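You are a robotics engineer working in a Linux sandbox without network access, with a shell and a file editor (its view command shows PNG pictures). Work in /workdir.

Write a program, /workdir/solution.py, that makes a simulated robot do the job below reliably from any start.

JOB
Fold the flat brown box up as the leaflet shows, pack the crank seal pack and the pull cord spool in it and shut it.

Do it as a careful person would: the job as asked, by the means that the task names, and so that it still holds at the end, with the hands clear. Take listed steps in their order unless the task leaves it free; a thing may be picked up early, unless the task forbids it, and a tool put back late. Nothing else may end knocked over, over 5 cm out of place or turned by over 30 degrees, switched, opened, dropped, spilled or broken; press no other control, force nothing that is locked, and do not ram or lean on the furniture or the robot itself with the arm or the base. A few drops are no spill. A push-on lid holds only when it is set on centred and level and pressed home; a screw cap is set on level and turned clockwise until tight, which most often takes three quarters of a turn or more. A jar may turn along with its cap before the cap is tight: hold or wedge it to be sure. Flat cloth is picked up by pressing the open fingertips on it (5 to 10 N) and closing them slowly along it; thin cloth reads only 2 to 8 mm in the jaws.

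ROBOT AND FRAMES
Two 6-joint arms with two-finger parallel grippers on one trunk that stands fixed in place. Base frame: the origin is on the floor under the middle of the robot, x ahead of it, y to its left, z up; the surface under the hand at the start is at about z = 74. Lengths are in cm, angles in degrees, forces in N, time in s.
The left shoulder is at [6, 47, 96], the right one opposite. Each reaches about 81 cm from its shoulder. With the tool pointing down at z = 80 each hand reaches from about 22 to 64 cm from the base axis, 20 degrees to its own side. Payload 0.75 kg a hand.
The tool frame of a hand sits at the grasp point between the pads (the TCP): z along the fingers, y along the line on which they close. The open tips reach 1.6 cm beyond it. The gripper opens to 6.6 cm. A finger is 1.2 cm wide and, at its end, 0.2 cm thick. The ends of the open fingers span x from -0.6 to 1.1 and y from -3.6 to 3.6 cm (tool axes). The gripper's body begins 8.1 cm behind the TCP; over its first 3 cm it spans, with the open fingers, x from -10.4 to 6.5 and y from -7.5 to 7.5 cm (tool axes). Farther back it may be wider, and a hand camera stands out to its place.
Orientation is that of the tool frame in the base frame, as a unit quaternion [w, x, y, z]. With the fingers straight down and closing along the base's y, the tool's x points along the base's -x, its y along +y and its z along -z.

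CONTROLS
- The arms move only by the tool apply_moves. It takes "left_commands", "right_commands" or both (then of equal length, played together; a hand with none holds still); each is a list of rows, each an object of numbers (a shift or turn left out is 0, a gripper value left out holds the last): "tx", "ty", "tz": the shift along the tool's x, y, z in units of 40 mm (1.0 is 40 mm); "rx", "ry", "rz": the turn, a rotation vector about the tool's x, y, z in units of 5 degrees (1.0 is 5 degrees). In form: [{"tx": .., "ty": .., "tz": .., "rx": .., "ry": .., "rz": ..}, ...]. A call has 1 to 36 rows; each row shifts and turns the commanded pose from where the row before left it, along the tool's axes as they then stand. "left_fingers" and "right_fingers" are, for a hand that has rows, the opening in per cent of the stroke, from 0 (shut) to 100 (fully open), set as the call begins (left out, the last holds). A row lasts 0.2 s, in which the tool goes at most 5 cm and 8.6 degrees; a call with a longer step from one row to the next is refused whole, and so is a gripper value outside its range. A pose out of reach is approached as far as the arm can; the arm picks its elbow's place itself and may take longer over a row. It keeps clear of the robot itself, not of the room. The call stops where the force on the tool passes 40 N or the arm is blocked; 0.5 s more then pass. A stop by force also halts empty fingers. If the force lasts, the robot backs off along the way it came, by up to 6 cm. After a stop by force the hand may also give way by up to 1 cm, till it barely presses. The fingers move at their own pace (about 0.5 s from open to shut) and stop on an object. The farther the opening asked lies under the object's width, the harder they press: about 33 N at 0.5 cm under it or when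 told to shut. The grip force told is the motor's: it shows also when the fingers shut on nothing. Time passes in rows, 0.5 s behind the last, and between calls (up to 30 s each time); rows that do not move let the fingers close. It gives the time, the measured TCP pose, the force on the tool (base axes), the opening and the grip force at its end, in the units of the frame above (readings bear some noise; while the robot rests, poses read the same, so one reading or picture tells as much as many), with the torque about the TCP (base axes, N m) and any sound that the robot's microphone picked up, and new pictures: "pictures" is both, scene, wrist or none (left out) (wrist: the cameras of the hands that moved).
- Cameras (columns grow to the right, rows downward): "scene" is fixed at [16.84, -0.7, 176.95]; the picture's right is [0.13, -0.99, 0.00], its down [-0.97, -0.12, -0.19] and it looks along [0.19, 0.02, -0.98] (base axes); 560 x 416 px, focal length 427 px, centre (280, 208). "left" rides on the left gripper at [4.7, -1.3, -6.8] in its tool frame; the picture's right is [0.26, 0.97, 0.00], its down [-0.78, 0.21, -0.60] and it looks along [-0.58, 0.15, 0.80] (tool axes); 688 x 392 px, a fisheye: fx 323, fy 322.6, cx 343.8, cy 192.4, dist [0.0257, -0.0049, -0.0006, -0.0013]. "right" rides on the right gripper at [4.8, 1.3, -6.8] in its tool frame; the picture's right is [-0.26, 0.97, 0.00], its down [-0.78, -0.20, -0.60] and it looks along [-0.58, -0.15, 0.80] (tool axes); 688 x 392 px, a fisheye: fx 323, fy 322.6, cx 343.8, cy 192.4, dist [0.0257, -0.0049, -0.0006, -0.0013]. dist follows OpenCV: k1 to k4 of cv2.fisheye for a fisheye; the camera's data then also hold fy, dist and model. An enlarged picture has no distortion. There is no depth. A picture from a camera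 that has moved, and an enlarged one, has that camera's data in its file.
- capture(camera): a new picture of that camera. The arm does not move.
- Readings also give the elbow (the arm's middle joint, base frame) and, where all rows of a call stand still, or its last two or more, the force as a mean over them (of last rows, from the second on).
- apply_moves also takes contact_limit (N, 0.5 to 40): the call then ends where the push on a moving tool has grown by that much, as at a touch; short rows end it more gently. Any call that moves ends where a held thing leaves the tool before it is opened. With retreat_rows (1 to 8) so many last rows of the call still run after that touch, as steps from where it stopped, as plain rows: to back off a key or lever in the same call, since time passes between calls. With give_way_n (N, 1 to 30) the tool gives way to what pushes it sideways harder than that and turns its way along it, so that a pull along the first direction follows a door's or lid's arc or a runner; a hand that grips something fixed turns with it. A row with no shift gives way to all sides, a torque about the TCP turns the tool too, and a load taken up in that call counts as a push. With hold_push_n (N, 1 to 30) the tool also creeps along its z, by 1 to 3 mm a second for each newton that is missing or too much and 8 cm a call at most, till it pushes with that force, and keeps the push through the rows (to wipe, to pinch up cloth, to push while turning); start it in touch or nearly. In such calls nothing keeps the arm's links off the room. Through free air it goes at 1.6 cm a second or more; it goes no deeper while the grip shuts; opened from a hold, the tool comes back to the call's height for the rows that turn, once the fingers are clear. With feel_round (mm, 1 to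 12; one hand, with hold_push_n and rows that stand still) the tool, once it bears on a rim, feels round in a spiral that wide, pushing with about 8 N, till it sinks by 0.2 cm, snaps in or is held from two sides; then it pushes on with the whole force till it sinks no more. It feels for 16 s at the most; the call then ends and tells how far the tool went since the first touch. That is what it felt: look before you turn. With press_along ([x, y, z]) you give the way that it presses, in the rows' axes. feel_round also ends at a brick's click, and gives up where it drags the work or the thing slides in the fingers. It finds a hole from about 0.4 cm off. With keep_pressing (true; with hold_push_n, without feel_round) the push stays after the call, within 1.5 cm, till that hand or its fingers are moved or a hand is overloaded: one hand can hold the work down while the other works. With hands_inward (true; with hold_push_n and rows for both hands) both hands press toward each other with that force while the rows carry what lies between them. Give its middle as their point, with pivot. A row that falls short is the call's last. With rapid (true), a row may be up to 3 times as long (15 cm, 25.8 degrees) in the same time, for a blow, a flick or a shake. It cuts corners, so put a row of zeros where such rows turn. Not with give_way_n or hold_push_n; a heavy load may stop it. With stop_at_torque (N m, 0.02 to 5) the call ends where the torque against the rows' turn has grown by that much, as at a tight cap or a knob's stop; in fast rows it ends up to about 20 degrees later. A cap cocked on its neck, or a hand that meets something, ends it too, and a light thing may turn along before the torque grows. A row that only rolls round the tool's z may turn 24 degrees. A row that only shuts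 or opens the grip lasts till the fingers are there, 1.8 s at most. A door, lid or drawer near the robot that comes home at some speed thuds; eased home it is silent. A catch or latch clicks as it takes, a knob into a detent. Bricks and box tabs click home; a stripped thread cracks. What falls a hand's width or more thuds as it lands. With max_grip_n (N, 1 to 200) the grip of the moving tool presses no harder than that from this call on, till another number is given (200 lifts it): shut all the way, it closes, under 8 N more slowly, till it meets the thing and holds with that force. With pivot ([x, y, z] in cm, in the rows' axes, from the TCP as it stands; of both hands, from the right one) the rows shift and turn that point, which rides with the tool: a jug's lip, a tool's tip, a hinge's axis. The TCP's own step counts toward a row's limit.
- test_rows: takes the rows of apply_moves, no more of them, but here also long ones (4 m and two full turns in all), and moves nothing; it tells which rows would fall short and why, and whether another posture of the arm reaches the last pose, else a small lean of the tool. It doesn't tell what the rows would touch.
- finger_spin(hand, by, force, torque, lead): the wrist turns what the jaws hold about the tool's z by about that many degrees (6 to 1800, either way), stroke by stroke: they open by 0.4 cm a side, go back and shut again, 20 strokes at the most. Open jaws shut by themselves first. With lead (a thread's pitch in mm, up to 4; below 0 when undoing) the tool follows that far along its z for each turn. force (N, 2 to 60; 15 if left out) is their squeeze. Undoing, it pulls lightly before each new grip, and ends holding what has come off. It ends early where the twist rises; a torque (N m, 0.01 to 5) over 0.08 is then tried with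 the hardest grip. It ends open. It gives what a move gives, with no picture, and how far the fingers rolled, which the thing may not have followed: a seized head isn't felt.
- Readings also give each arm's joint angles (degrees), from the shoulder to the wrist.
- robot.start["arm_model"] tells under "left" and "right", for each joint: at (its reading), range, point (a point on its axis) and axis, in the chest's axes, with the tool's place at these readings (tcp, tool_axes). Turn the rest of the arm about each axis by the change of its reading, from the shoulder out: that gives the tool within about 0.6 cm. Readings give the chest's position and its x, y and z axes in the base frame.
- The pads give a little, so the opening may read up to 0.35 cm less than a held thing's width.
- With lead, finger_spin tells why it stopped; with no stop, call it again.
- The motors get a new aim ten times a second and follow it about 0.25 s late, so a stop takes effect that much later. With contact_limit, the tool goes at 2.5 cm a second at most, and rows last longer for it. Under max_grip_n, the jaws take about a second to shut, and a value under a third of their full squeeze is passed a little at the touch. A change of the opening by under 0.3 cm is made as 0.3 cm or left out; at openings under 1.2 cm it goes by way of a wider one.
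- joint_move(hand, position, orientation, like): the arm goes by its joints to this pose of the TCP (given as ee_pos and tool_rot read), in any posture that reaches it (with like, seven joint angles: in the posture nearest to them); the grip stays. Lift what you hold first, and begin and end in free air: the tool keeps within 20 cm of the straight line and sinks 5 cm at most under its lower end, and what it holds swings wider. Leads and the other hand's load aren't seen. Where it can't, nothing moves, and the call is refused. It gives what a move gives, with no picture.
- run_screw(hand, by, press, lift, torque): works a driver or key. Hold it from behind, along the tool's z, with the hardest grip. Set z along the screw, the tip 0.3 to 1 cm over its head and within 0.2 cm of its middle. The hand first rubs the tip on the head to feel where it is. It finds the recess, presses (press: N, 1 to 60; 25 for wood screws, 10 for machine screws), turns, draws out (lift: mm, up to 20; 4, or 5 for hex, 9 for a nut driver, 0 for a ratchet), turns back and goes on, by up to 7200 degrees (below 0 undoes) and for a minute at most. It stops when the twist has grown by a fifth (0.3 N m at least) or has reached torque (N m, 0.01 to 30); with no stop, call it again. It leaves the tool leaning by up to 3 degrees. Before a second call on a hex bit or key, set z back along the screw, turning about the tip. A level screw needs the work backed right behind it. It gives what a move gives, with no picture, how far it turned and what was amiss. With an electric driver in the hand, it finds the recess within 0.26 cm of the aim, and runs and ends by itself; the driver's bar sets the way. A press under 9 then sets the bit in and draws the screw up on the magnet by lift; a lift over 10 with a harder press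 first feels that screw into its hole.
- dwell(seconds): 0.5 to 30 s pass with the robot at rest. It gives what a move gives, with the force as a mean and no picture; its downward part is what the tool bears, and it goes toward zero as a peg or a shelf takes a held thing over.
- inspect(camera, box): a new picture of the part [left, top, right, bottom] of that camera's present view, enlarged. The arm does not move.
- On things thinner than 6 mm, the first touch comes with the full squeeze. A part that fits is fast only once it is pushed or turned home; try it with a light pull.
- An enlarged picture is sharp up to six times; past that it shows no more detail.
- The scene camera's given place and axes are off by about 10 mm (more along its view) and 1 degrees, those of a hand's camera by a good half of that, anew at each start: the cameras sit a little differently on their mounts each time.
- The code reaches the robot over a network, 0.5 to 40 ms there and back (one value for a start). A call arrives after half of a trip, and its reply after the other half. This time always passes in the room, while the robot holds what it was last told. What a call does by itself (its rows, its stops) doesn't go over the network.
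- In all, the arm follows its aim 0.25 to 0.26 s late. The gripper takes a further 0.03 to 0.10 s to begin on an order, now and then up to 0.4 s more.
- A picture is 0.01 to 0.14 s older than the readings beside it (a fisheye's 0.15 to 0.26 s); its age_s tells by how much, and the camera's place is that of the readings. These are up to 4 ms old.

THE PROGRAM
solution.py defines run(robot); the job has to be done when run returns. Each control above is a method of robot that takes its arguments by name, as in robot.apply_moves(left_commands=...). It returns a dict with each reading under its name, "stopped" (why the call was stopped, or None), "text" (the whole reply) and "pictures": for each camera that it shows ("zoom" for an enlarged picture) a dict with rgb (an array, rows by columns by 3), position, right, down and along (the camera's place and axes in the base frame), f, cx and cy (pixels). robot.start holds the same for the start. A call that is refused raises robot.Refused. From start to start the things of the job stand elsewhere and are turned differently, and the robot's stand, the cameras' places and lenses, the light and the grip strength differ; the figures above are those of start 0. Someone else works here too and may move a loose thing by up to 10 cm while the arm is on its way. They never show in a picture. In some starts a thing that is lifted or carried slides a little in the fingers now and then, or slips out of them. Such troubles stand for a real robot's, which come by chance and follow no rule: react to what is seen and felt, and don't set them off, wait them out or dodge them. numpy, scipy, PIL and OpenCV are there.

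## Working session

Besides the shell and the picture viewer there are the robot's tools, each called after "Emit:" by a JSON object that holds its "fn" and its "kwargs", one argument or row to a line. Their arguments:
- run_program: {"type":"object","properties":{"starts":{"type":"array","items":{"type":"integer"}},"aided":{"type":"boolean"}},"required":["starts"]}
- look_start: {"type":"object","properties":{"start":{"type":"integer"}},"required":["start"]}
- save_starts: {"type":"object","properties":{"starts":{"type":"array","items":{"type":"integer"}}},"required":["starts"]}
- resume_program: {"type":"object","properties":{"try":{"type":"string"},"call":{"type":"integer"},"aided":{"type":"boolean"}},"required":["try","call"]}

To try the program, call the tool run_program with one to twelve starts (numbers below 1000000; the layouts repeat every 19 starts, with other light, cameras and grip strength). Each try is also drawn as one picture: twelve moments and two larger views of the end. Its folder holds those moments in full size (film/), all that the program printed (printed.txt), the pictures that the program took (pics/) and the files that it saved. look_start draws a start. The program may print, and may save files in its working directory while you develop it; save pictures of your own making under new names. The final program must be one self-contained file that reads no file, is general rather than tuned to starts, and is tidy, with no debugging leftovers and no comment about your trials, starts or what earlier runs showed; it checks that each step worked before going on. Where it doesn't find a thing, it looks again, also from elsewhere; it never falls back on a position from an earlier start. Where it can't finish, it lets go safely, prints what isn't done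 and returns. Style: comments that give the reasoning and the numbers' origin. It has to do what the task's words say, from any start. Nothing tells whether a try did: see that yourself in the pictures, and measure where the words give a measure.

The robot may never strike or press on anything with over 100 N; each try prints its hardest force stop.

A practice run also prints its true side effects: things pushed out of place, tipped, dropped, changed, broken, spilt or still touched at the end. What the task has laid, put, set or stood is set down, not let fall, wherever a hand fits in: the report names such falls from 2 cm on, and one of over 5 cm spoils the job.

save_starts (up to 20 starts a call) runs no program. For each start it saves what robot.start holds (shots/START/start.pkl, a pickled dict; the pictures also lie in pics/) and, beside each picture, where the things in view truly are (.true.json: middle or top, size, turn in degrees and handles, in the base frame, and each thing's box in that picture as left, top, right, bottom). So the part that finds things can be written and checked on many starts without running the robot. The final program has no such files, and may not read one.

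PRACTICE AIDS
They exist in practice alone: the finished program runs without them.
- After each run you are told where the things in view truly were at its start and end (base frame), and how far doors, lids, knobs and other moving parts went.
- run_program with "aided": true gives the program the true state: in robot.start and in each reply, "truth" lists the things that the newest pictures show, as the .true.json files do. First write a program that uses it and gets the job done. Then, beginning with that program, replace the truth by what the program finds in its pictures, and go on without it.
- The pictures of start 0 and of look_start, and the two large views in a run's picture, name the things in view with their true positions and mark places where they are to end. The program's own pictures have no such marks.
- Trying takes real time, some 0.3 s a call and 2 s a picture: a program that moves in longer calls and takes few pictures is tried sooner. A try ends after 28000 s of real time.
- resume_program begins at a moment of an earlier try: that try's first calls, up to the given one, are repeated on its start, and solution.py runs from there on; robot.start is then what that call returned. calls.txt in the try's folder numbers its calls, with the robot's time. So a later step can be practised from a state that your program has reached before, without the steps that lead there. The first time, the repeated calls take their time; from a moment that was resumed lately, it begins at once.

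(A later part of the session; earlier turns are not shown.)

```bash
cd /workdir; ls; wc -l src/*.py; cat solution.py; ls runs; cat runs/007_start1/log.txt
```

```text
dev
geo.py
pics
runs
shots
solution.py
src
start0
   90 src/a_math.py
  174 src/b_arm.py
  136 src/c_cam.py
  172 src/d_card.py
   39 src/dev.py
  137 src/e_scene.py
   65 src/f_rig.py
  813 total
import sys
sys.path.insert(0,'/workdir/src')
import dev
from f_rig import *
def run(robot):
    rig=Rig(robot); sc=rig.scene; rig.scenecam={k:v for k,v in robot.start['pictures']['scene'].items() if k!='rgb'}
    v=View('scene',robot.start['pictures']['scene']); s,x=find_blank([(v.picture,v.picture.pose)]); sc.state[PLACE]=x; log(s,x)
    for h in HANDS: log(sc.learn_mount(View(h,robot.start['pictures'][h],rig.arms[h])))
    log(sc.update([v],(12,7,4,2.5)),sc.place)
    prior=(sc.state.copy(),sc.cov.copy()); allv=[]
    cx=float(np.clip(sc.place[0],32,40)); cy=sc.place[1]+5
    # dx, dy (outward), z, lean toward +x, lean inward, roll
    for k,(dx,dy,z,lx,ly,ro) in enumerate([(-4,16,92,0,0,-60),(-2,13,86,25,35,-75),(0,13,85,-15,15,-10),(-2,14,84,20,0,-130),(-4,13,83,35,20,-30)]):
        P={}
        for h,a in rig.arms.items():
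            s=a.side; R=rot((-s*ly,-lx,0))@rot_z(s*ro)@DOWN
            q=a.motor_angles((vec(cx+dx,cy+s*dy,z),R)); log(h,q)
            if q is not None: P[h]=a.sweep(a.goal,q)
        rig.play(P,free=True)
        vs=rig.views(*P); t=time.time(); ok=sc.update(vs,(40,30,20,12,7,4,2.5) if k<2 else (20,12,7,4,2.5)); allv+=vs
        log(ok,sc.place,sum(sc.fitting.values()),sum(sc.due.values()),time.time()-t,'\n',sc.state[:13],sc.state[13:26],[v.slack for v in vs])
        for v in vs: overlay(sc,v,f'{k}{v.camera}')
    first=sc.state.copy(); sc.state,sc.cov=prior; sc.update(allv,(4,2.5),(first,))
    log(sc.place,'\n',sc.state[:13],sc.state[13:26],'\n',np.sqrt(np.diag(sc.cov)),'\n',np.array([v.slack for v in allv]),[a.lag for a in rig.arms.values()])
    save(rig,'cal')
002_start1
003_start17
004_start1
005_start13
006_start3
006_start4
007_start1
0.7695592641830444 [31.5 12.5  3. ]
True
True
True [31.37 12.44  1.85]
left [-31.66 -11.88 131.05   0.    60.83  28.34]
right [65.57 38.76 58.33  0.   82.91  5.57]
#2 t3.1 L[-2.89 21.46 16.4 ] e[ 0.09 -0.03 -0.1 ] F[ 4 -3  0] o6.6 R[ -3.94 -11.23  16.4 ] e[-0.2  -0.04  0.03] F[-4 -9 -1] o6.6
True [31.78 11.81  1.8 ] 277 545 0.301149845123291 
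 [-1.86  0.12 -0.33  3.12 -0.29 -1.31  0.18 -0.02 -0.49 -0.06  0.04 -0.   -0.  ] [ 1.85  0.65 -0.92 -2.85 -0.55 -2.76  0.03  0.01  0.04 -0.06 -0.06  0.27  0.  ] [array([-0.01, -0.01,  0.  ,  0.02, -0.02, -0.  ]), array([ 0.  ,  0.02,  0.  , -0.02, -0.  ,  0.01])]
left [ -16.96   -7.78  157.8  -108.8    24.67  156.65]
right [ 66.42  28.75  99.9  -42.27  13.83  36.75]
#5 t6.9 L[-0.62 18.09 10.57] e[-0.19 -0.4   0.33] F[ 0 -1  2] o6.6 R[-1.4  -6.75 10.57] e[ 0.26 -0.09 -0.13] F[ 2  6 -3] o6.6
True [32.25 11.69  2.01] 207 389 0.4341697692871094 
 [-1.81  0.59 -0.79  3.45 -0.4  -1.48  0.17  0.01 -0.52  0.15  0.05  0.07  0.03] [ 1.21  0.78 -0.99 -2.69 -0.57 -3.66  0.03  0.03  0.03  0.06 -0.12  0.3  -0.04] [array([-0.04,  0.05,  0.08,  0.01, -0.13, -0.21]), array([-0.  , -0.03, -0.03,  0.02, -0.04, -0.04])]
left [-18.4   10.3  123.72 -26.33  58.05   5.55]
right [54.91 48.88 55.49 24.5  73.43 43.84]
#8 t11.2 L[-0.41 18.45  9.59] e[ 0.04 -0.15  0.03] F[-6  3  0] o6.6 R[-1.3  -6.88  9.59] e[ 0.11  0.08 -0.23] F[-7 -9  0] o6.6
True [32.4  11.46  1.53] 246 429 0.2954564094543457 
 [-1.75  1.06 -1.42  3.3  -0.22 -0.73  0.16  0.06 -0.52  0.44  0.13  0.16  0.  ] [ 0.86  0.54 -0.55 -2.55 -0.76 -3.58  0.03  0.05  0.03  0.12 -0.16  0.32 -0.03] [array([-0.04,  0.1 , -0.01, -0.48,  0.17, -0.24]), array([ 0.07,  0.03,  0.  , -0.06,  0.02, -0.02])]
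left [-40.44  -3.78 145.7   27.47  26.91  62.3 ]
right [ 70.34  43.77  66.93 -18.52  65.01 -46.84]
#11 t15.9 L[-1.07 20.33  8.59] e[0.16 0.02 0.06] F[ 4 -5 -3] o6.6 R[-1.83 -8.28  8.59] e[ 0.03 -0.09 -0.05] F[ 5 11 -2] o6.6
True [32.21 11.52  1.66] 182 471 0.381697416305542 
 [-1.49  0.76 -0.91  3.02 -0.07 -0.59  0.14 -0.02 -0.49  0.29  0.08  0.12  0.02] [ 0.99  0.58 -0.6  -2.38 -0.59 -3.5   0.04  0.05  0.04  0.09 -0.36  0.3  -0.02] [array([-0.06,  0.18, -0.08, -0.04,  0.09,  0.5 ]), array([ 0.01, -0.  , -0.06,  0.17,  0.21, -0.35])]
left [ -41.8    -3.94  163.54  151.62   20.78 -165.65]
right [ 75.54  35.84  92.01 -52.56  35.76  91.67]
#14 t20.2 L[-3.04 18.67  7.52] e[ 0.06 -0.28  0.3 ] F[ 3 -2 -1] o6.6 R[-3.77 -6.61  7.51] e[ 0.16 -0.26 -0.1 ] F[ 2  8 -4] o6.6
True [32.19 11.59  1.66] 232 360 0.38611674308776855 
 [-1.17  0.63 -0.78  2.71  0.05  0.24  0.12 -0.03 -0.51 -0.06 -0.    0.03 -0.03] [ 1.04  0.72 -0.8  -2.37 -0.45 -3.57  0.02  0.07  0.03  0.17 -0.37  0.32 -0.03] [array([ 0.08,  0.11,  0.03,  0.76, -0.35, -0.16]), array([ 0.01, -0.02,  0.05, -0.45, -0.14,  0.04])]
[32.15 11.56  1.72] 
 [-1.2   0.62 -0.76  2.64  0.08  0.27  0.15 -0.02 -0.49 -0.04 -0.08  0.02 -0.04] [ 1.05  0.65 -0.68 -2.37 -0.48 -3.61  0.02  0.07  0.03  0.17 -0.38  0.32 -0.03] 
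 [0.19 0.34 0.33 0.15 0.1  0.29 0.03 0.04 0.04 0.11 0.12 0.21 0.06 0.17 0.23 0.33 0.13 0.17 0.32 0.03 0.04 0.05 0.12 0.12 0.22 0.05 0.37 0.2  0.27 0.25 0.29 0.25 0.15 0.13 0.15 0.14 0.18 0.18 0.12 0.15 0.17 0.15 0.16
 0.15 0.16 0.19 0.18 0.17 0.2 ] 
 [[ 0.14 -0.2   0.07 -0.05 -0.55  0.4 ]
 [-0.03  0.05  0.04 -0.03 -0.05  0.02]
 [-0.09 -0.1  -0.01  0.03  0.2  -0.58]
 [-0.05 -0.02  0.   -0.01 -0.07  0.24]
 [-0.07  0.02 -0.07 -0.42  0.05 -0.16]
 [ 0.07  0.05  0.01 -0.01 -0.04 -0.05]
 [-0.04  0.1  -0.01 -0.21  0.03  0.71]
 [ 0.02  0.02 -0.05  0.17  0.22 -0.39]
 [ 0.05  0.1   0.05  0.72 -0.3  -0.17]
 [ 0.01 -0.01  0.04 -0.41 -0.15  0.04]] [array([[ 0.26,  0.25,  0.65,  0.27,  0.14,  0.36],
       [-0.16, -0.17, -0.5 , -0.48, -0.17, -0.2 ]]), array([[ 0.13,  0.24,  0.52, -0.26,  0.51,  0.37],
       [-0.1 , -0.05, -0.56, -0.5 , -0.  ,  0.03]])]
SAVED cal at call 16
```

```bash
cd /workdir; cat src/a_math.py src/b_arm.py
```

```text
import time

import cv2
import numpy as np
from scipy.ndimage import map_coordinates
from scipy.spatial.transform import Rotation


class Trouble(Exception):
    """A step cannot be done; the message says which."""


# ---------------------------------------------------------------- geometry

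def vec(*a):
    return np.array(a if len(a) > 1 else a[0], float)


def norm(v):
    return float(np.linalg.norm(v))


def unit(v):
    return vec(v) / norm(v)


def sind(a):
    return np.sin(np.radians(a))


def cosd(a):
    return np.cos(np.radians(a))


def atan2d(y, x):
    return np.degrees(np.arctan2(y, x))


def rot(v):
    """Matrix of a rotation vector given in degrees."""
    return Rotation.from_rotvec(np.radians(v)).as_matrix()


def rotvec(R):
    return np.degrees(Rotation.from_matrix(R).as_rotvec())


def rot_x(a):
    c, s = cosd(a), sind(a)
    return np.array([[1, 0, 0], [0, c, -s], [0, s, c]])


def rot_y(a):
    c, s = cosd(a), sind(a)
    return np.array([[c, 0, s], [0, 1, 0], [-s, 0, c]])


def rot_z(a):
    c, s = cosd(a), sind(a)
    return np.array([[c, -s, 0], [s, c, 0], [0, 0, 1]])


def axes(z, y):
    """Tool orientation with the fingers along z, closing as nearly along y as that allows."""
    z = unit(z)
    y = unit(vec(y) - z * (vec(y) @ z))
    return np.c_[np.cross(y, z), y, z]


def nudge(pose, x):
    """A pose (place, axes) shifted by x[:3] and turned about its own origin by x[3:]."""
    return pose[0] + x[:3], rot(x[3:6]) @ pose[1]


def compose(a, b):
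    return a[0] + a[1] @ b[0], a[1] @ b[1]


def invert(a):
    return -a[1].T @ a[0], a[1].T


def jacobian(f, x, step=1e-3):
    r = f(x)
    return r, np.array([(f(x + step * e) - r) / step for e in np.eye(len(x))]).T


HANDS = ("left", "right")
TABLE = 74.0
DOWN = np.diag([-1.0, 1.0, -1.0])
from a_math import *  #dev


# ---------------------------------------------------------------- the arms

# Links as robot.start["arm_model"] gives them with all joints at zero (cm).
UPPER_ARM, FOREARM, HAND = vec(5.955, 0, 30), 30.0, 19.97
JOINT_LOW, JOINT_HIGH = vec(-175, -104, 2, -175, -105, -175), vec(175, 70, 178, 175, 126, 175)
# Middle of the shut fingers' end, in the tool frame.
TIP = vec(0.41, 0, 1.6)


class Arm:
    """One arm: kinematics, the errors of its readings, and the lag of its soft joints.

    "Motor" angles are those that the robot reads and aims at; "true" ones differ from
    them by offsets that are measured with the hand's camera (see Scene.calibrate).
    """

    def __init__(self, name, start):
        self.name = name
        self.side = 1 if name == "left" else -1
        self.shoulder = vec(start["chest position"]) + vec(start["arm_model"][name]["point"][1])
        # The left arm counts its three roll joints the other way round.
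        self.signs = vec(-1, 1, 1, -1, 1, -1) if name == "left" else np.ones(6)
        self.errors = np.zeros(len(ERROR_SPREAD))
        self.heading = np.zeros(6)
        # Where a joint comes to rest against its aim, after moving down (row 0) or up
        # (row 1). The shoulder's grows with its load and is kept per N m of it.
        self.lag = np.array([[0.08, 0.22, 0.55, 0.0, 0.25, 0.2], [-0.15, -0.06, -0.45, -0.3, 0.0, -0.15]])
        self.lag_count = np.ones((2, 6))
        self.read(start)
        self.resync()

    def chain(self, q):
        """Elbow, wrist centre and tool axes at joint angles q."""
        waist = rot_z(q[0])
        fore = waist @ rot_y(q[1] + q[2])
        elbow = self.shoulder + waist @ rot_y(q[1]) @ UPPER_ARM
        return elbow, elbow + fore[:, 2] * FOREARM, fore @ rot_z(q[3]) @ rot_y(q[4]) @ rot_z(q[5])

    def fk(self, q):
        _, wrist, R = self.chain(q)
        return wrist + R[:, 2] * HAND, R

    def ik(self, pose, near=None):
        """Joint angles (elbow up, wrist bent forward) for a TCP pose; None if too far."""
        p, R = pose
        w = p - R[:, 2] * HAND - self.shoulder
        reach, upper = np.hypot(w[0], w[1]), norm(UPPER_ARM)
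        kink = atan2d(UPPER_ARM[0], UPPER_ARM[2])
        c = (w @ w - upper ** 2 - FOREARM ** 2) / (2 * upper * FOREARM)
        if abs(c) > 1:
            return None
        bend = np.degrees(np.arccos(c))
        waist, elbow = atan2d(w[1], w[0]), bend + kink
        shoulder = atan2d(reach, w[2]) - atan2d(FOREARM * sind(bend), upper + FOREARM * c) - kink
        M = (rot_z(waist) @ rot_y(shoulder + elbow)).T @ R
        q = vec(waist, shoulder, elbow, atan2d(M[1, 2], M[0, 2]),
                np.degrees(np.arccos(np.clip(M[2, 2], -1, 1))), atan2d(M[2, 1], -M[2, 0]))
        if near is not None:
            q[3::2] += 360 * np.round((near[3::2] - q[3::2]) / 360)
        return q

    def load(self, q):
        """Rough gravity torque on the shoulder, N m (three lumped links of under 1 kg)."""
        elbow, wrist, R = self.chain(q)
        out = vec(cosd(q[0]), sind(q[0]), 0)
        moment = 0.95 * elbow + 1.35 * wrist + 7.2 * R[:, 2] - 2.3 * self.shoulder
        return max(0.098 * moment @ out, 2.5)

    def offsets(self, q, errors=None):
        e = self.errors if errors is None else errors
        return e[:6] + vec(0, e[12] * (self.load(q) - 8), 0, 0, 0, 0)

    def true_pose(self, q=None, errors=None):
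        q = self.q if q is None else q
        return self.fk(q + self.offsets(q, errors))

    def mount(self, errors=None):
        """The camera's pose in the tool frame."""
        e = self.errors if errors is None else errors
        s = self.side
        nominal = axes((-0.5767, 0.1529 * s, 0.8025), (-0.7758, 0.2053 * s, -0.5966))
        return nudge((vec(4.75, -1.26 * s, -6.76), nominal), e[6:12])

    def camera_pose(self, q=None, errors=None):
        return compose(self.true_pose(q, errors), self.mount(errors))

    def motor_angles(self, pose, near=None):
        """Motor angles that put the TCP truly at the pose; None where the joints can't."""
        q = self.ik(pose, near)
        if q is None:
            return None
        q = q - self.offsets(q)
        # Keep off the joint limits, the stretched elbow and the straight wrist.
        if np.any(q < JOINT_LOW + 3) or np.any(q > JOINT_HIGH - 3) or q[2] < 22 or q[4] < 8:
            return None
        return q

    def read(self, reply):
        n = self.name
        w, x, y, z = reply[n + "_tool_rot"]
        self.read_pose = vec(reply[n + "_ee_pos"]), Rotation.from_quat([x, y, z, w]).as_matrix()
        self.q = vec(reply[n + "_joint angles"])[[0, 1, 3, 4, 5, 6]] * self.signs
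        # The pose is read more finely than the angles (0.1 mm against 0.1 degree).
        fine = self.ik(self.read_pose, self.q)
        if fine is not None and np.abs(fine - self.q).max() < 1:
            self.q = (self.q + fine) / 2
        self.force = vec(reply[n + "_contact_force"])
        self.opening = reply[n + "_opening"]

    def resync(self):
        """The robot's commanded pose has become the measured one (start, or after a stop)."""
        self.command, self.goal, self.aim = self.read_pose, self.q.copy(), self.q.copy()
        self.heading = np.zeros(6)

    def expected_lag(self, q):
        share = (1 + self.heading) / 2
        return (self.lag[0] * (1 - share) + self.lag[1] * share) * vec(1, self.load(q), 1, 1, 1, 1)

    def learn_lag(self, moved):
        """After a move through free air, update the lag of the joints that moved clearly."""
        seen = (self.q - self.aim) / vec(1, self.load(self.q), 1, 1, 1, 1)
        for j in np.flatnonzero((np.abs(moved) > 2.5) & (np.abs(self.heading) == 1)):
            k = int(self.heading[j] > 0)
            self.lag_count[k, j] = min(self.lag_count[k, j] + 1, 4)
            self.lag[k, j] += (seen[j] - self.lag[k, j]) / self.lag_count[k, j]

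    def rows(self, path):
        """apply_moves rows for a list of motor angles, aimed ahead by the joints' lag."""
        out = []
        p, R = self.command
        for q in path:
            self.heading = np.clip(self.heading + (q - self.goal) / 0.1, -1, 1)
            self.goal, self.aim = q, q - self.expected_lag(q)
            p1, R1 = self.fk(self.aim)
            shift, turn = R.T @ (p1 - p), rotvec(R.T @ R1)
            # A row may go 5 cm and 8.6 degrees; the rest is made up in the next one.
            k = min(1, 4.9 / max(norm(shift), 1e-9), 8.4 / max(norm(turn), 1e-9))
            shift, turn = k * shift, k * turn
            values = np.r_[shift / 4, turn / 5]
            out.append({key: float(v) for key, v in zip(("tx", "ty", "tz", "rx", "ry", "rz"), values)})
            p, R = p + R @ shift, R @ rot(turn)
        self.command = p, R
        return out

    def straight(self, q, pose, speed, turn=7.0):
        """Motor angles, one a row, from q to a true pose; the fingertips go in a straight line."""
        p0, R0 = self.true_pose(q)
        t0, t1 = p0 + R0 @ TIP, pose[0] + pose[1] @ TIP
        d = rotvec(R0.T @ pose[1])
        n = max(1, int(np.ceil(max(norm(t1 - t0) / speed, norm(d) / turn) - 1e-3)))
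        path = []
        for i in range(1, n + 1):
            R = R0 @ rot(d * i / n)
            q = self.motor_angles((t0 + (t1 - t0) * i / n - R @ TIP, R), q)
            if q is None:
                raise Trouble(f"the {self.name} hand cannot reach {np.round(pose[0], 1)}")
            path.append(q)
        return path

    def sweep(self, q0, q1, speed=4.0, turn=7.5):
        """Motor angles, one a row, that go evenly in every joint from q0 to q1."""
        poses = [self.fk(q0 + (q1 - q0) * t) for t in np.linspace(0, 1, 7)]
        pace = max(max(norm(a[0] - b[0]) / speed, norm(rotvec(a[1].T @ b[1])) / turn)
                   for a, b in zip(poses, poses[1:]))
        n = max(1, int(np.ceil(6 * pace)))
        return [q0 + (q1 - q0) * i / n for i in range(1, n + 1)]


# Expected size of an arm's errors: six joint offsets (degrees; the task gives 2 to 6 for the
# tool), the camera's shift (cm) and turn on its mount, and the shoulder's sag per N m.
ERROR_SPREAD = vec(1.5, 1.5, 1.5, 4, 3, 4, 0.5, 0.5, 0.6, 0.4, 0.4, 0.4, 0.1)
```

```bash
cd /workdir; cat src/c_cam.py src/d_card.py
```

```text
from b_arm import *  #dev


# ---------------------------------------------------------------- pictures

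class Picture:
    """A picture with its lens model and the colour measure that tells card from the table."""

    def __init__(self, data):
        self.pose = vec(data["position"]), axes(data["along"], data["down"])
        self.f = vec(data["f"], data.get("fy", data["f"]))
        self.c = vec(data["cx"], data["cy"]) - 0.5
        self.fisheye = data["dist"] if data.get("model") == "fisheye" else None
        self.rgb = cv2.GaussianBlur(np.asarray(data["rgb"], np.float32), (0, 0), 0.7)
        self.light = self.rgb.sum(2)
        self.red_blue = self.rgb[..., 0] - self.rgb[..., 2]
        # About +0.2 on brown card, -0.2 on the blue table, near 0 on grey, white and black.
        self.warmth = self.red_blue / (self.light + 30)

    def project(self, points, pose=None):
        p, R = pose or self.pose
        d = (points - p) @ R
        if self.fisheye is None:
            return self.c + self.f * d[..., :2] / np.maximum(d[..., 2:], 1e-3)
        r = np.maximum(np.hypot(d[..., 0], d[..., 1]), 1e-9)
        t = np.minimum(np.arctan2(r, d[..., 2]), 1.6)
        return self.c + self.f * d[..., :2] * (t * self.stretch(t) / r)[..., None]

    def stretch(self, t):
        k, t2 = self.fisheye, t * t
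        return 1 + t2 * (k[0] + t2 * (k[1] + t2 * (k[2] + t2 * k[3])))

    def on_plane(self, pixels, z, pose=None):
        """Where the rays through these pixels meet the level plane at height z."""
        p, R = pose or self.pose
        m = (np.asarray(pixels, float) - self.c) / self.f
        if self.fisheye is not None:
            r = np.maximum(np.linalg.norm(m, axis=-1, keepdims=True), 1e-9)
            t = r
            for _ in range(6):
                t = r / self.stretch(t)
            m = m * np.tan(np.minimum(t, 1.5)) / r
        d = np.concatenate([m, np.ones_like(m[..., :1])], -1) @ R.T
        return p + d * ((z - p[2]) / np.minimum(d[..., 2:], -1e-3))

    @staticmethod
    def sample(image, pixels, outside=np.nan):
        return map_coordinates(image, [pixels[..., 1], pixels[..., 0]], order=1, cval=outside)

    def across(self, points, along, outward, pose):
        """Pixels of edge points, and the edges' unit normals in the picture."""
        x = self.project(points, pose)
        t = self.project(points + 0.05 * along, pose) - x
        n = np.c_[t[:, 1], -t[:, 0]] / (np.linalg.norm(t, axis=1)[:, None] + 1e-9)
        side = ((self.project(points + 0.05 * outward, pose) - x) * n).sum(1)
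        return x, n * np.where(side < 0, -1, 1)[:, None]

    def find_steps(self, x, n, reach, score, value):
        """Search along the normals for the best-scoring step; place it by the fall of `value`.

        score(inside, before, after, outside) gets sample positions 2.5 and 1 px to either side.
        Returns which points have a step, and its pixels.
        """
        s = np.arange(-reach - 2.5, reach + 2.51, 0.5)
        line = x[:, None] + s[None, :, None] * n[:, None]
        g = np.nan_to_num(score(line))
        s = s[5:-5]
        best = (g * np.exp(-0.5 * (s / reach) ** 2)).argmax(1)
        v = np.nan_to_num(self.sample(value, line))
        window = np.abs(np.arange(len(s))[None] - best[:, None]) <= 4
        fall = (np.maximum(v[:, 4:-6] - v[:, 6:-4], 0) * window) ** 2
        shift = (fall * s).sum(1) / (fall.sum(1) + 1e-9)
        return g[np.arange(len(x)), best] > 0, x + shift[:, None] * n

    def card_edges(self, x, n, reach):
        """Steps from card (inside) to table (outside)."""
        def score(line):
            w = self.sample(self.warmth, line)
            fall = w[:, 3:-7] - w[:, 7:-3]
            return fall * (fall > 0.06) * (w[:, :-10] > 0.1) * (w[:, 10:] < -0.03)
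        return self.find_steps(x, n, reach, score, self.red_blue)

    def dark_edges(self, x, n, reach):
        """Steps from a black finger (inside) to anything lighter."""
        def score(line):
            v = np.log(self.sample(self.light, line) + 20)
            rise = v[:, 8:-2] - v[:, 2:-8]
            return rise * (rise > 0.3)
        return self.find_steps(x, n, reach, score, -self.light)


def robust_step(residuals, J, scale):
    """Normal equations of pixel residuals, with those far beyond `scale` played down.

    Neighbouring edge points err alike, so three of them count as one.
    """
    w = 1 / (scale ** 2 + residuals ** 2) / 3
    return J.T @ (J * w[:, None]), J.T @ (w * residuals)


def finger_edges(opening):
    """Points on the three straight edges by which the hand's camera sees each fingertip.

    Measured on the fingers: the end runs from x = -0.08 to 0.9 at z = 1.6; going back, the
    pad's far edge leaves it with slopes 0.353 (x) and 0.096 (y), the back's near edge with
    0.208 and 0.41.
    """
    edges = [((-0.08, 0, 1.6), (-0.353, 0.096, -1), (-1, 0, 0), np.linspace(0.3, 5, 12)),
             ((-0.08, 0, 1.6), (1, 0, 0), (0, 0, 1), np.linspace(0.2, 0.8, 5)),
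             ((0.896, 0.256, 1.6), (0.208, 0.41, -1), (1, 1, 0), np.linspace(0.3, 3.2, 10))]
    rows = np.array([[(vec(a) + vec(0, opening / 2, 0) + t * vec(d)) * (1, s, 1),
                      unit(d) * (1, s, 1), vec(out) * (1, s, 1)]
                     for s in (1, -1) for a, d, out, ts in edges for t in ts])
    return rows[:, 0], rows[:, 1], rows[:, 2]


def fit_mount(picture, arm):
    """The camera's error on its mount, from the open fingers in its picture.

    Returns the six errors and their information matrix, or None if the fingers don't stand out.
    """
    points, along, outward = finger_edges(arm.opening)
    nominal = arm.mount(np.zeros(len(ERROR_SPREAD)))
    prior = np.diag(1 / ERROR_SPREAD[6:12] ** 2)
    seeds = [arm.errors[6:12]] + [np.r_[s * e, 0, 0, 0] for e in np.diag([0.6, 0.6, 1.0]) for s in (1, -1)]
    for x in seeds:
        for reach in (30, 30, 15, 8, 4, 3):
            pixels, n = picture.across(points, along, outward, nudge(nominal, x))
            good, seen = picture.dark_edges(pixels, n, reach)
            for _ in range(3):
                r, J = jacobian(lambda e: ((picture.project(points, nudge(nominal, e)) - seen) * n).sum(1)[good], x)
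                H, g = robust_step(r, J, max(0.4, reach / 5))
                x = x - np.linalg.solve(H + prior, g + prior @ x)
        if (np.abs(r) < 1).sum() >= 0.8 * len(points):
            return x, H
    return None
from c_cam import *  #dev


# ---------------------------------------------------------------- the box

# The box frame has its origin on the table under the middle of the bottom panel, with v along
# the blank toward the lid and u across it. Outlines (cm) are measured on the flat blank.
CARD = 0.3
HALF_U, HALF_V, WALL = 8.65, 7.65, 5.8
LID_HALF, LID_LENGTH = 8.2, 14.31


def both_halves(half):
    return half + [(-u, v) for u, v in reversed(half)]


def make_panels():
    """name: (parent, point on its crease, crease axis for folding up, outline)."""
    to_front, to_back = (-1, 0, 0), (1, 0, 0)
    panels = {
        "bottom": (None, (0, 0), to_back, both_halves([(8.65, -7.65), (8.65, 7.65)])),
        "front": ("bottom", (0, -7.65), to_front, both_halves([(8.8, -13.47), (8.8, -7.65)])),
        "top": ("front", (0, -13.47), to_front, both_halves([(8.33, -14.15), (8.36, -13.47)])),
        "inner": ("top", (0, -14.15), to_front, both_halves(
            [(3.0, -19.77), (3.25, -20.07), (6.3, -20.07), (6.52, -19.77), (8.05, -19.77), (8.33, -14.15)])),
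        "back": ("bottom", (0, 7.65), to_back, both_halves([(8.63, 7.65), (8.63, 13.44)])),
        "lid": ("back", (0, 13.44), to_back, both_halves([(8.2, 13.44), (8.2, 27.75)])),
        "flap": ("lid", (0, 27.75), to_back, both_halves([(7.7, 27.75), (6.5, 32.67)])),
    }
    side = [(8.65, -7.36), (14.42, -7.36), (14.42, 7.36), (8.65, 7.36)]
    ear = [(8.97, 7.32), (14.22, 7.32), (14.22, 11.31), (13.2, 13.31), (8.97, 13.31)]
    wing = [(8.2, 14.15), (9.15, 14.35), (10.0, 14.9), (11.1, 16.03), (12.12, 17.6), (13.12, 19.57),
            (13.12, 25.1), (8.2, 27.07)]
    for s, mark in ((1, "+"), (-1, "-")):
        def flip(outline, t=1):
            return [(s * u, t * v) for u, v in outline][::s * t]
        panels["side" + mark] = ("bottom", (s * 8.65, 0), (0, -s, 0), flip(side))
        panels["front ear" + mark] = ("side" + mark, (0, -7.32), to_front, flip(ear, -1))
        panels["back ear" + mark] = ("side" + mark, (0, 7.32), to_back, flip(ear))
        panels["wing" + mark] = ("lid", (s * 8.2, 0), (0, -s, 0), flip(wing))
    return panels


PANELS = make_panels()
CREASES = list(PANELS)[1:]
SLOTS = [[(s * 4.765 + a * 1.835, -6.98 + b * 0.24) for a, b in ((-1, -1), (-1, 1), (1, 1), (1, -1))]
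         for s in (1, -1)]


def fold(angles):
    """Pose of each panel in the box frame; a panel's flat (u, v, height over mid-card) is its own frame."""
    poses = {"bottom": (vec(0, 0, CARD / 2), np.eye(3))}
    for name in CREASES:
        parent, (u, v), axis, _ = PANELS[name]
        R = rot_x(axis[0] * angles[name]) if axis[0] else rot_y(axis[1] * angles[name])
        poses[name] = compose(poses[parent], (vec(u, v, 0) - R @ vec(u, v, 0), R))
    return poses


def on_panel(angles, name, u, v, height=0.0):
    p, R = fold(angles)[name]
    return p + R @ vec(u, v, height)


def edge_samples():
    """Points along every panel's outline and the slots: panel number, place, direction."""
    rows = []
    for i, (name, panel) in enumerate(PANELS.items()):
        for outline in [panel[3]] + (SLOTS if name == "bottom" else []):
            for a, b in zip(vec(outline), np.roll(vec(outline), -1, 0)):
                length = norm(b - a)
                if length > 0.9:
                    for t in np.linspace(0.25, length - 0.25, max(2, int(length / 0.6))):
                        rows.append(np.r_[i, a + (b - a) * t / length, 0, (b - a) / length, 0])
    rows = np.array(rows)
    return rows[:, 0].astype(int), rows[:, 1:4], rows[:, 4:7]


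EDGE_PANEL, EDGE_POINT, EDGE_ALONG = edge_samples()


def stacked(angles):
    poses = list(fold(angles).values())
    return np.array([p for p, _ in poses]), np.array([R for _, R in poses])


def inside(outline, points):
    a = vec(outline)
    b = np.roll(a, -1, 0)
    x, y = points[:, :1], points[:, 1:2]
    crosses = (a[:, 1] > y) != (b[:, 1] > y)
    at = a[:, 0] + (y - a[:, 1]) * (b[:, 0] - a[:, 0]) / (b[:, 1] - a[:, 1] + 1e-12)
    return (crosses & (x < at)).sum(1) % 2 == 1


def card_hits(angles, eye, points):
    """For rays from the eye through the points: how far along (1 = at the point) each panel is met."""
    hits = np.full((len(points), len(PANELS)), np.inf)
    for i, ((name, (p, R)), panel) in enumerate(zip(fold(angles).items(), PANELS.values())):
        o, d = (eye - p) @ R, (points - eye) @ R
        t = -o[2] / np.where(np.abs(d[:, 2]) < 1e-9, 1e-9, d[:, 2])
        at = o[:2] + t[:, None] * d[:, :2]
        met = (t > 0) & inside(panel[3], at)
        if name == "bottom":
            met &= ~(inside(SLOTS[0], at) | inside(SLOTS[1], at))
        hits[met, i] = t[met]
    return hits


def silhouette(picture, pose, angles, reach):
    """Match the model's outline against the table in a picture (pose: camera in the box frame).

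    Returns the matched points (panel number, place on it), their pixels and normals, and the
    panel numbers of all the points that should have shown.
    """
    shifts, turns = stacked(angles)
    R = turns[EDGE_PANEL]
    along = np.einsum("nij,nj->ni", R, EDGE_ALONG)
    face = R[:, :, 2]
    outward = np.cross(along, face)
    middle = shifts[EDGE_PANEL] + np.einsum("nij,nj->ni", R, EDGE_POINT)
    # Of the card's two faces, the one whose edge lies farther out makes the outline.
    beyond = np.cross(along, middle - pose[0])
    beyond *= np.sign((beyond * outward).sum(1))[:, None] / np.linalg.norm(beyond, axis=1)[:, None]
    height = np.sign((beyond * face).sum(1)) * CARD / 2
    points = middle + height[:, None] * face
    x, n = picture.across(points, along, beyond, pose)
    rows, columns = picture.light.shape
    shows = (np.isinf(card_hits(angles, pose[0], points + 0.2 * beyond)).all(1)
             & ((points - pose[0]) @ pose[1][:, 2] > 1)
             & (x > 3).all(1) & (x < (columns - 4, rows - 4)).all(1))
    good, seen = picture.card_edges(x[shows], n[shows], reach)
    local = EDGE_POINT + height[:, None] * (0, 0, 1)
    return EDGE_PANEL[shows][good], local[shows][good], seen[good], n[shows][good], EDGE_PANEL[shows]


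def table_map(views, cell=0.5):
    """The table from above, x from 0 to 80 and y from -60 to 80: +1 card, -1 table, 0 anything else."""
    x, y = np.meshgrid(np.arange(0, 80, cell), np.arange(-60, 80, cell), indexing="ij")
    points = np.stack([x, y, np.full_like(x, TABLE + CARD)], -1)
    votes = np.zeros_like(x)
    for picture, pose in views:
        pixels = picture.project(points, pose)
        warmth = picture.sample(picture.warmth, pixels, 0)
        lit = (picture.sample(picture.light, pixels, 0) > 110) & ((points - pose[0]) @ pose[1][:, 2] > 1)
        votes += lit * ((warmth > 0.11) * 1.0 - (warmth < -0.04))
    return np.clip(votes, -1, 1).astype(np.float32)


def find_blank(views, cell=0.5):
    """Best match of the flat blank's shape anywhere on the table: score (up to 1) and (x, y, yaw)."""
    half = int(38 / cell)
    seen = cv2.copyMakeBorder(table_map(views, cell), half, half, half, half, cv2.BORDER_CONSTANT, value=0)
    best = (-1, None)
    for yaw in range(-180, 180, 3):
        shape = np.zeros((2 * half + 1,) * 2, np.uint8)
        for panel in PANELS.values():
            outline = vec(panel[3]) @ rot_z(yaw)[:2, :2].T / cell + half
            cv2.fillPoly(shape, [np.int32(np.round(outline[:, ::-1] * 16))], 1, shift=4)
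        # Card just inside the outline and table just outside it count alike, so that a plain
        # brown floor or wall scores nothing.
        ring = cv2.getStructuringElement(cv2.MORPH_ELLIPSE, (13, 13))
        outer, inner = cv2.dilate(shape, ring) - shape, shape - 0.8 * cv2.erode(shape, ring)
        pattern = (inner / inner.sum() - outer / outer.sum()).astype(np.float32) / 2
        _, score, _, (j, i) = cv2.minMaxLoc(cv2.matchTemplate(seen, pattern, cv2.TM_CCORR))
        if score > best[0]:
            best = (score, vec(i * cell, j * cell - 60, yaw))
    return best


def box_pose(place):
    return vec(place[0], place[1], TABLE), rot_z(place[2])
```

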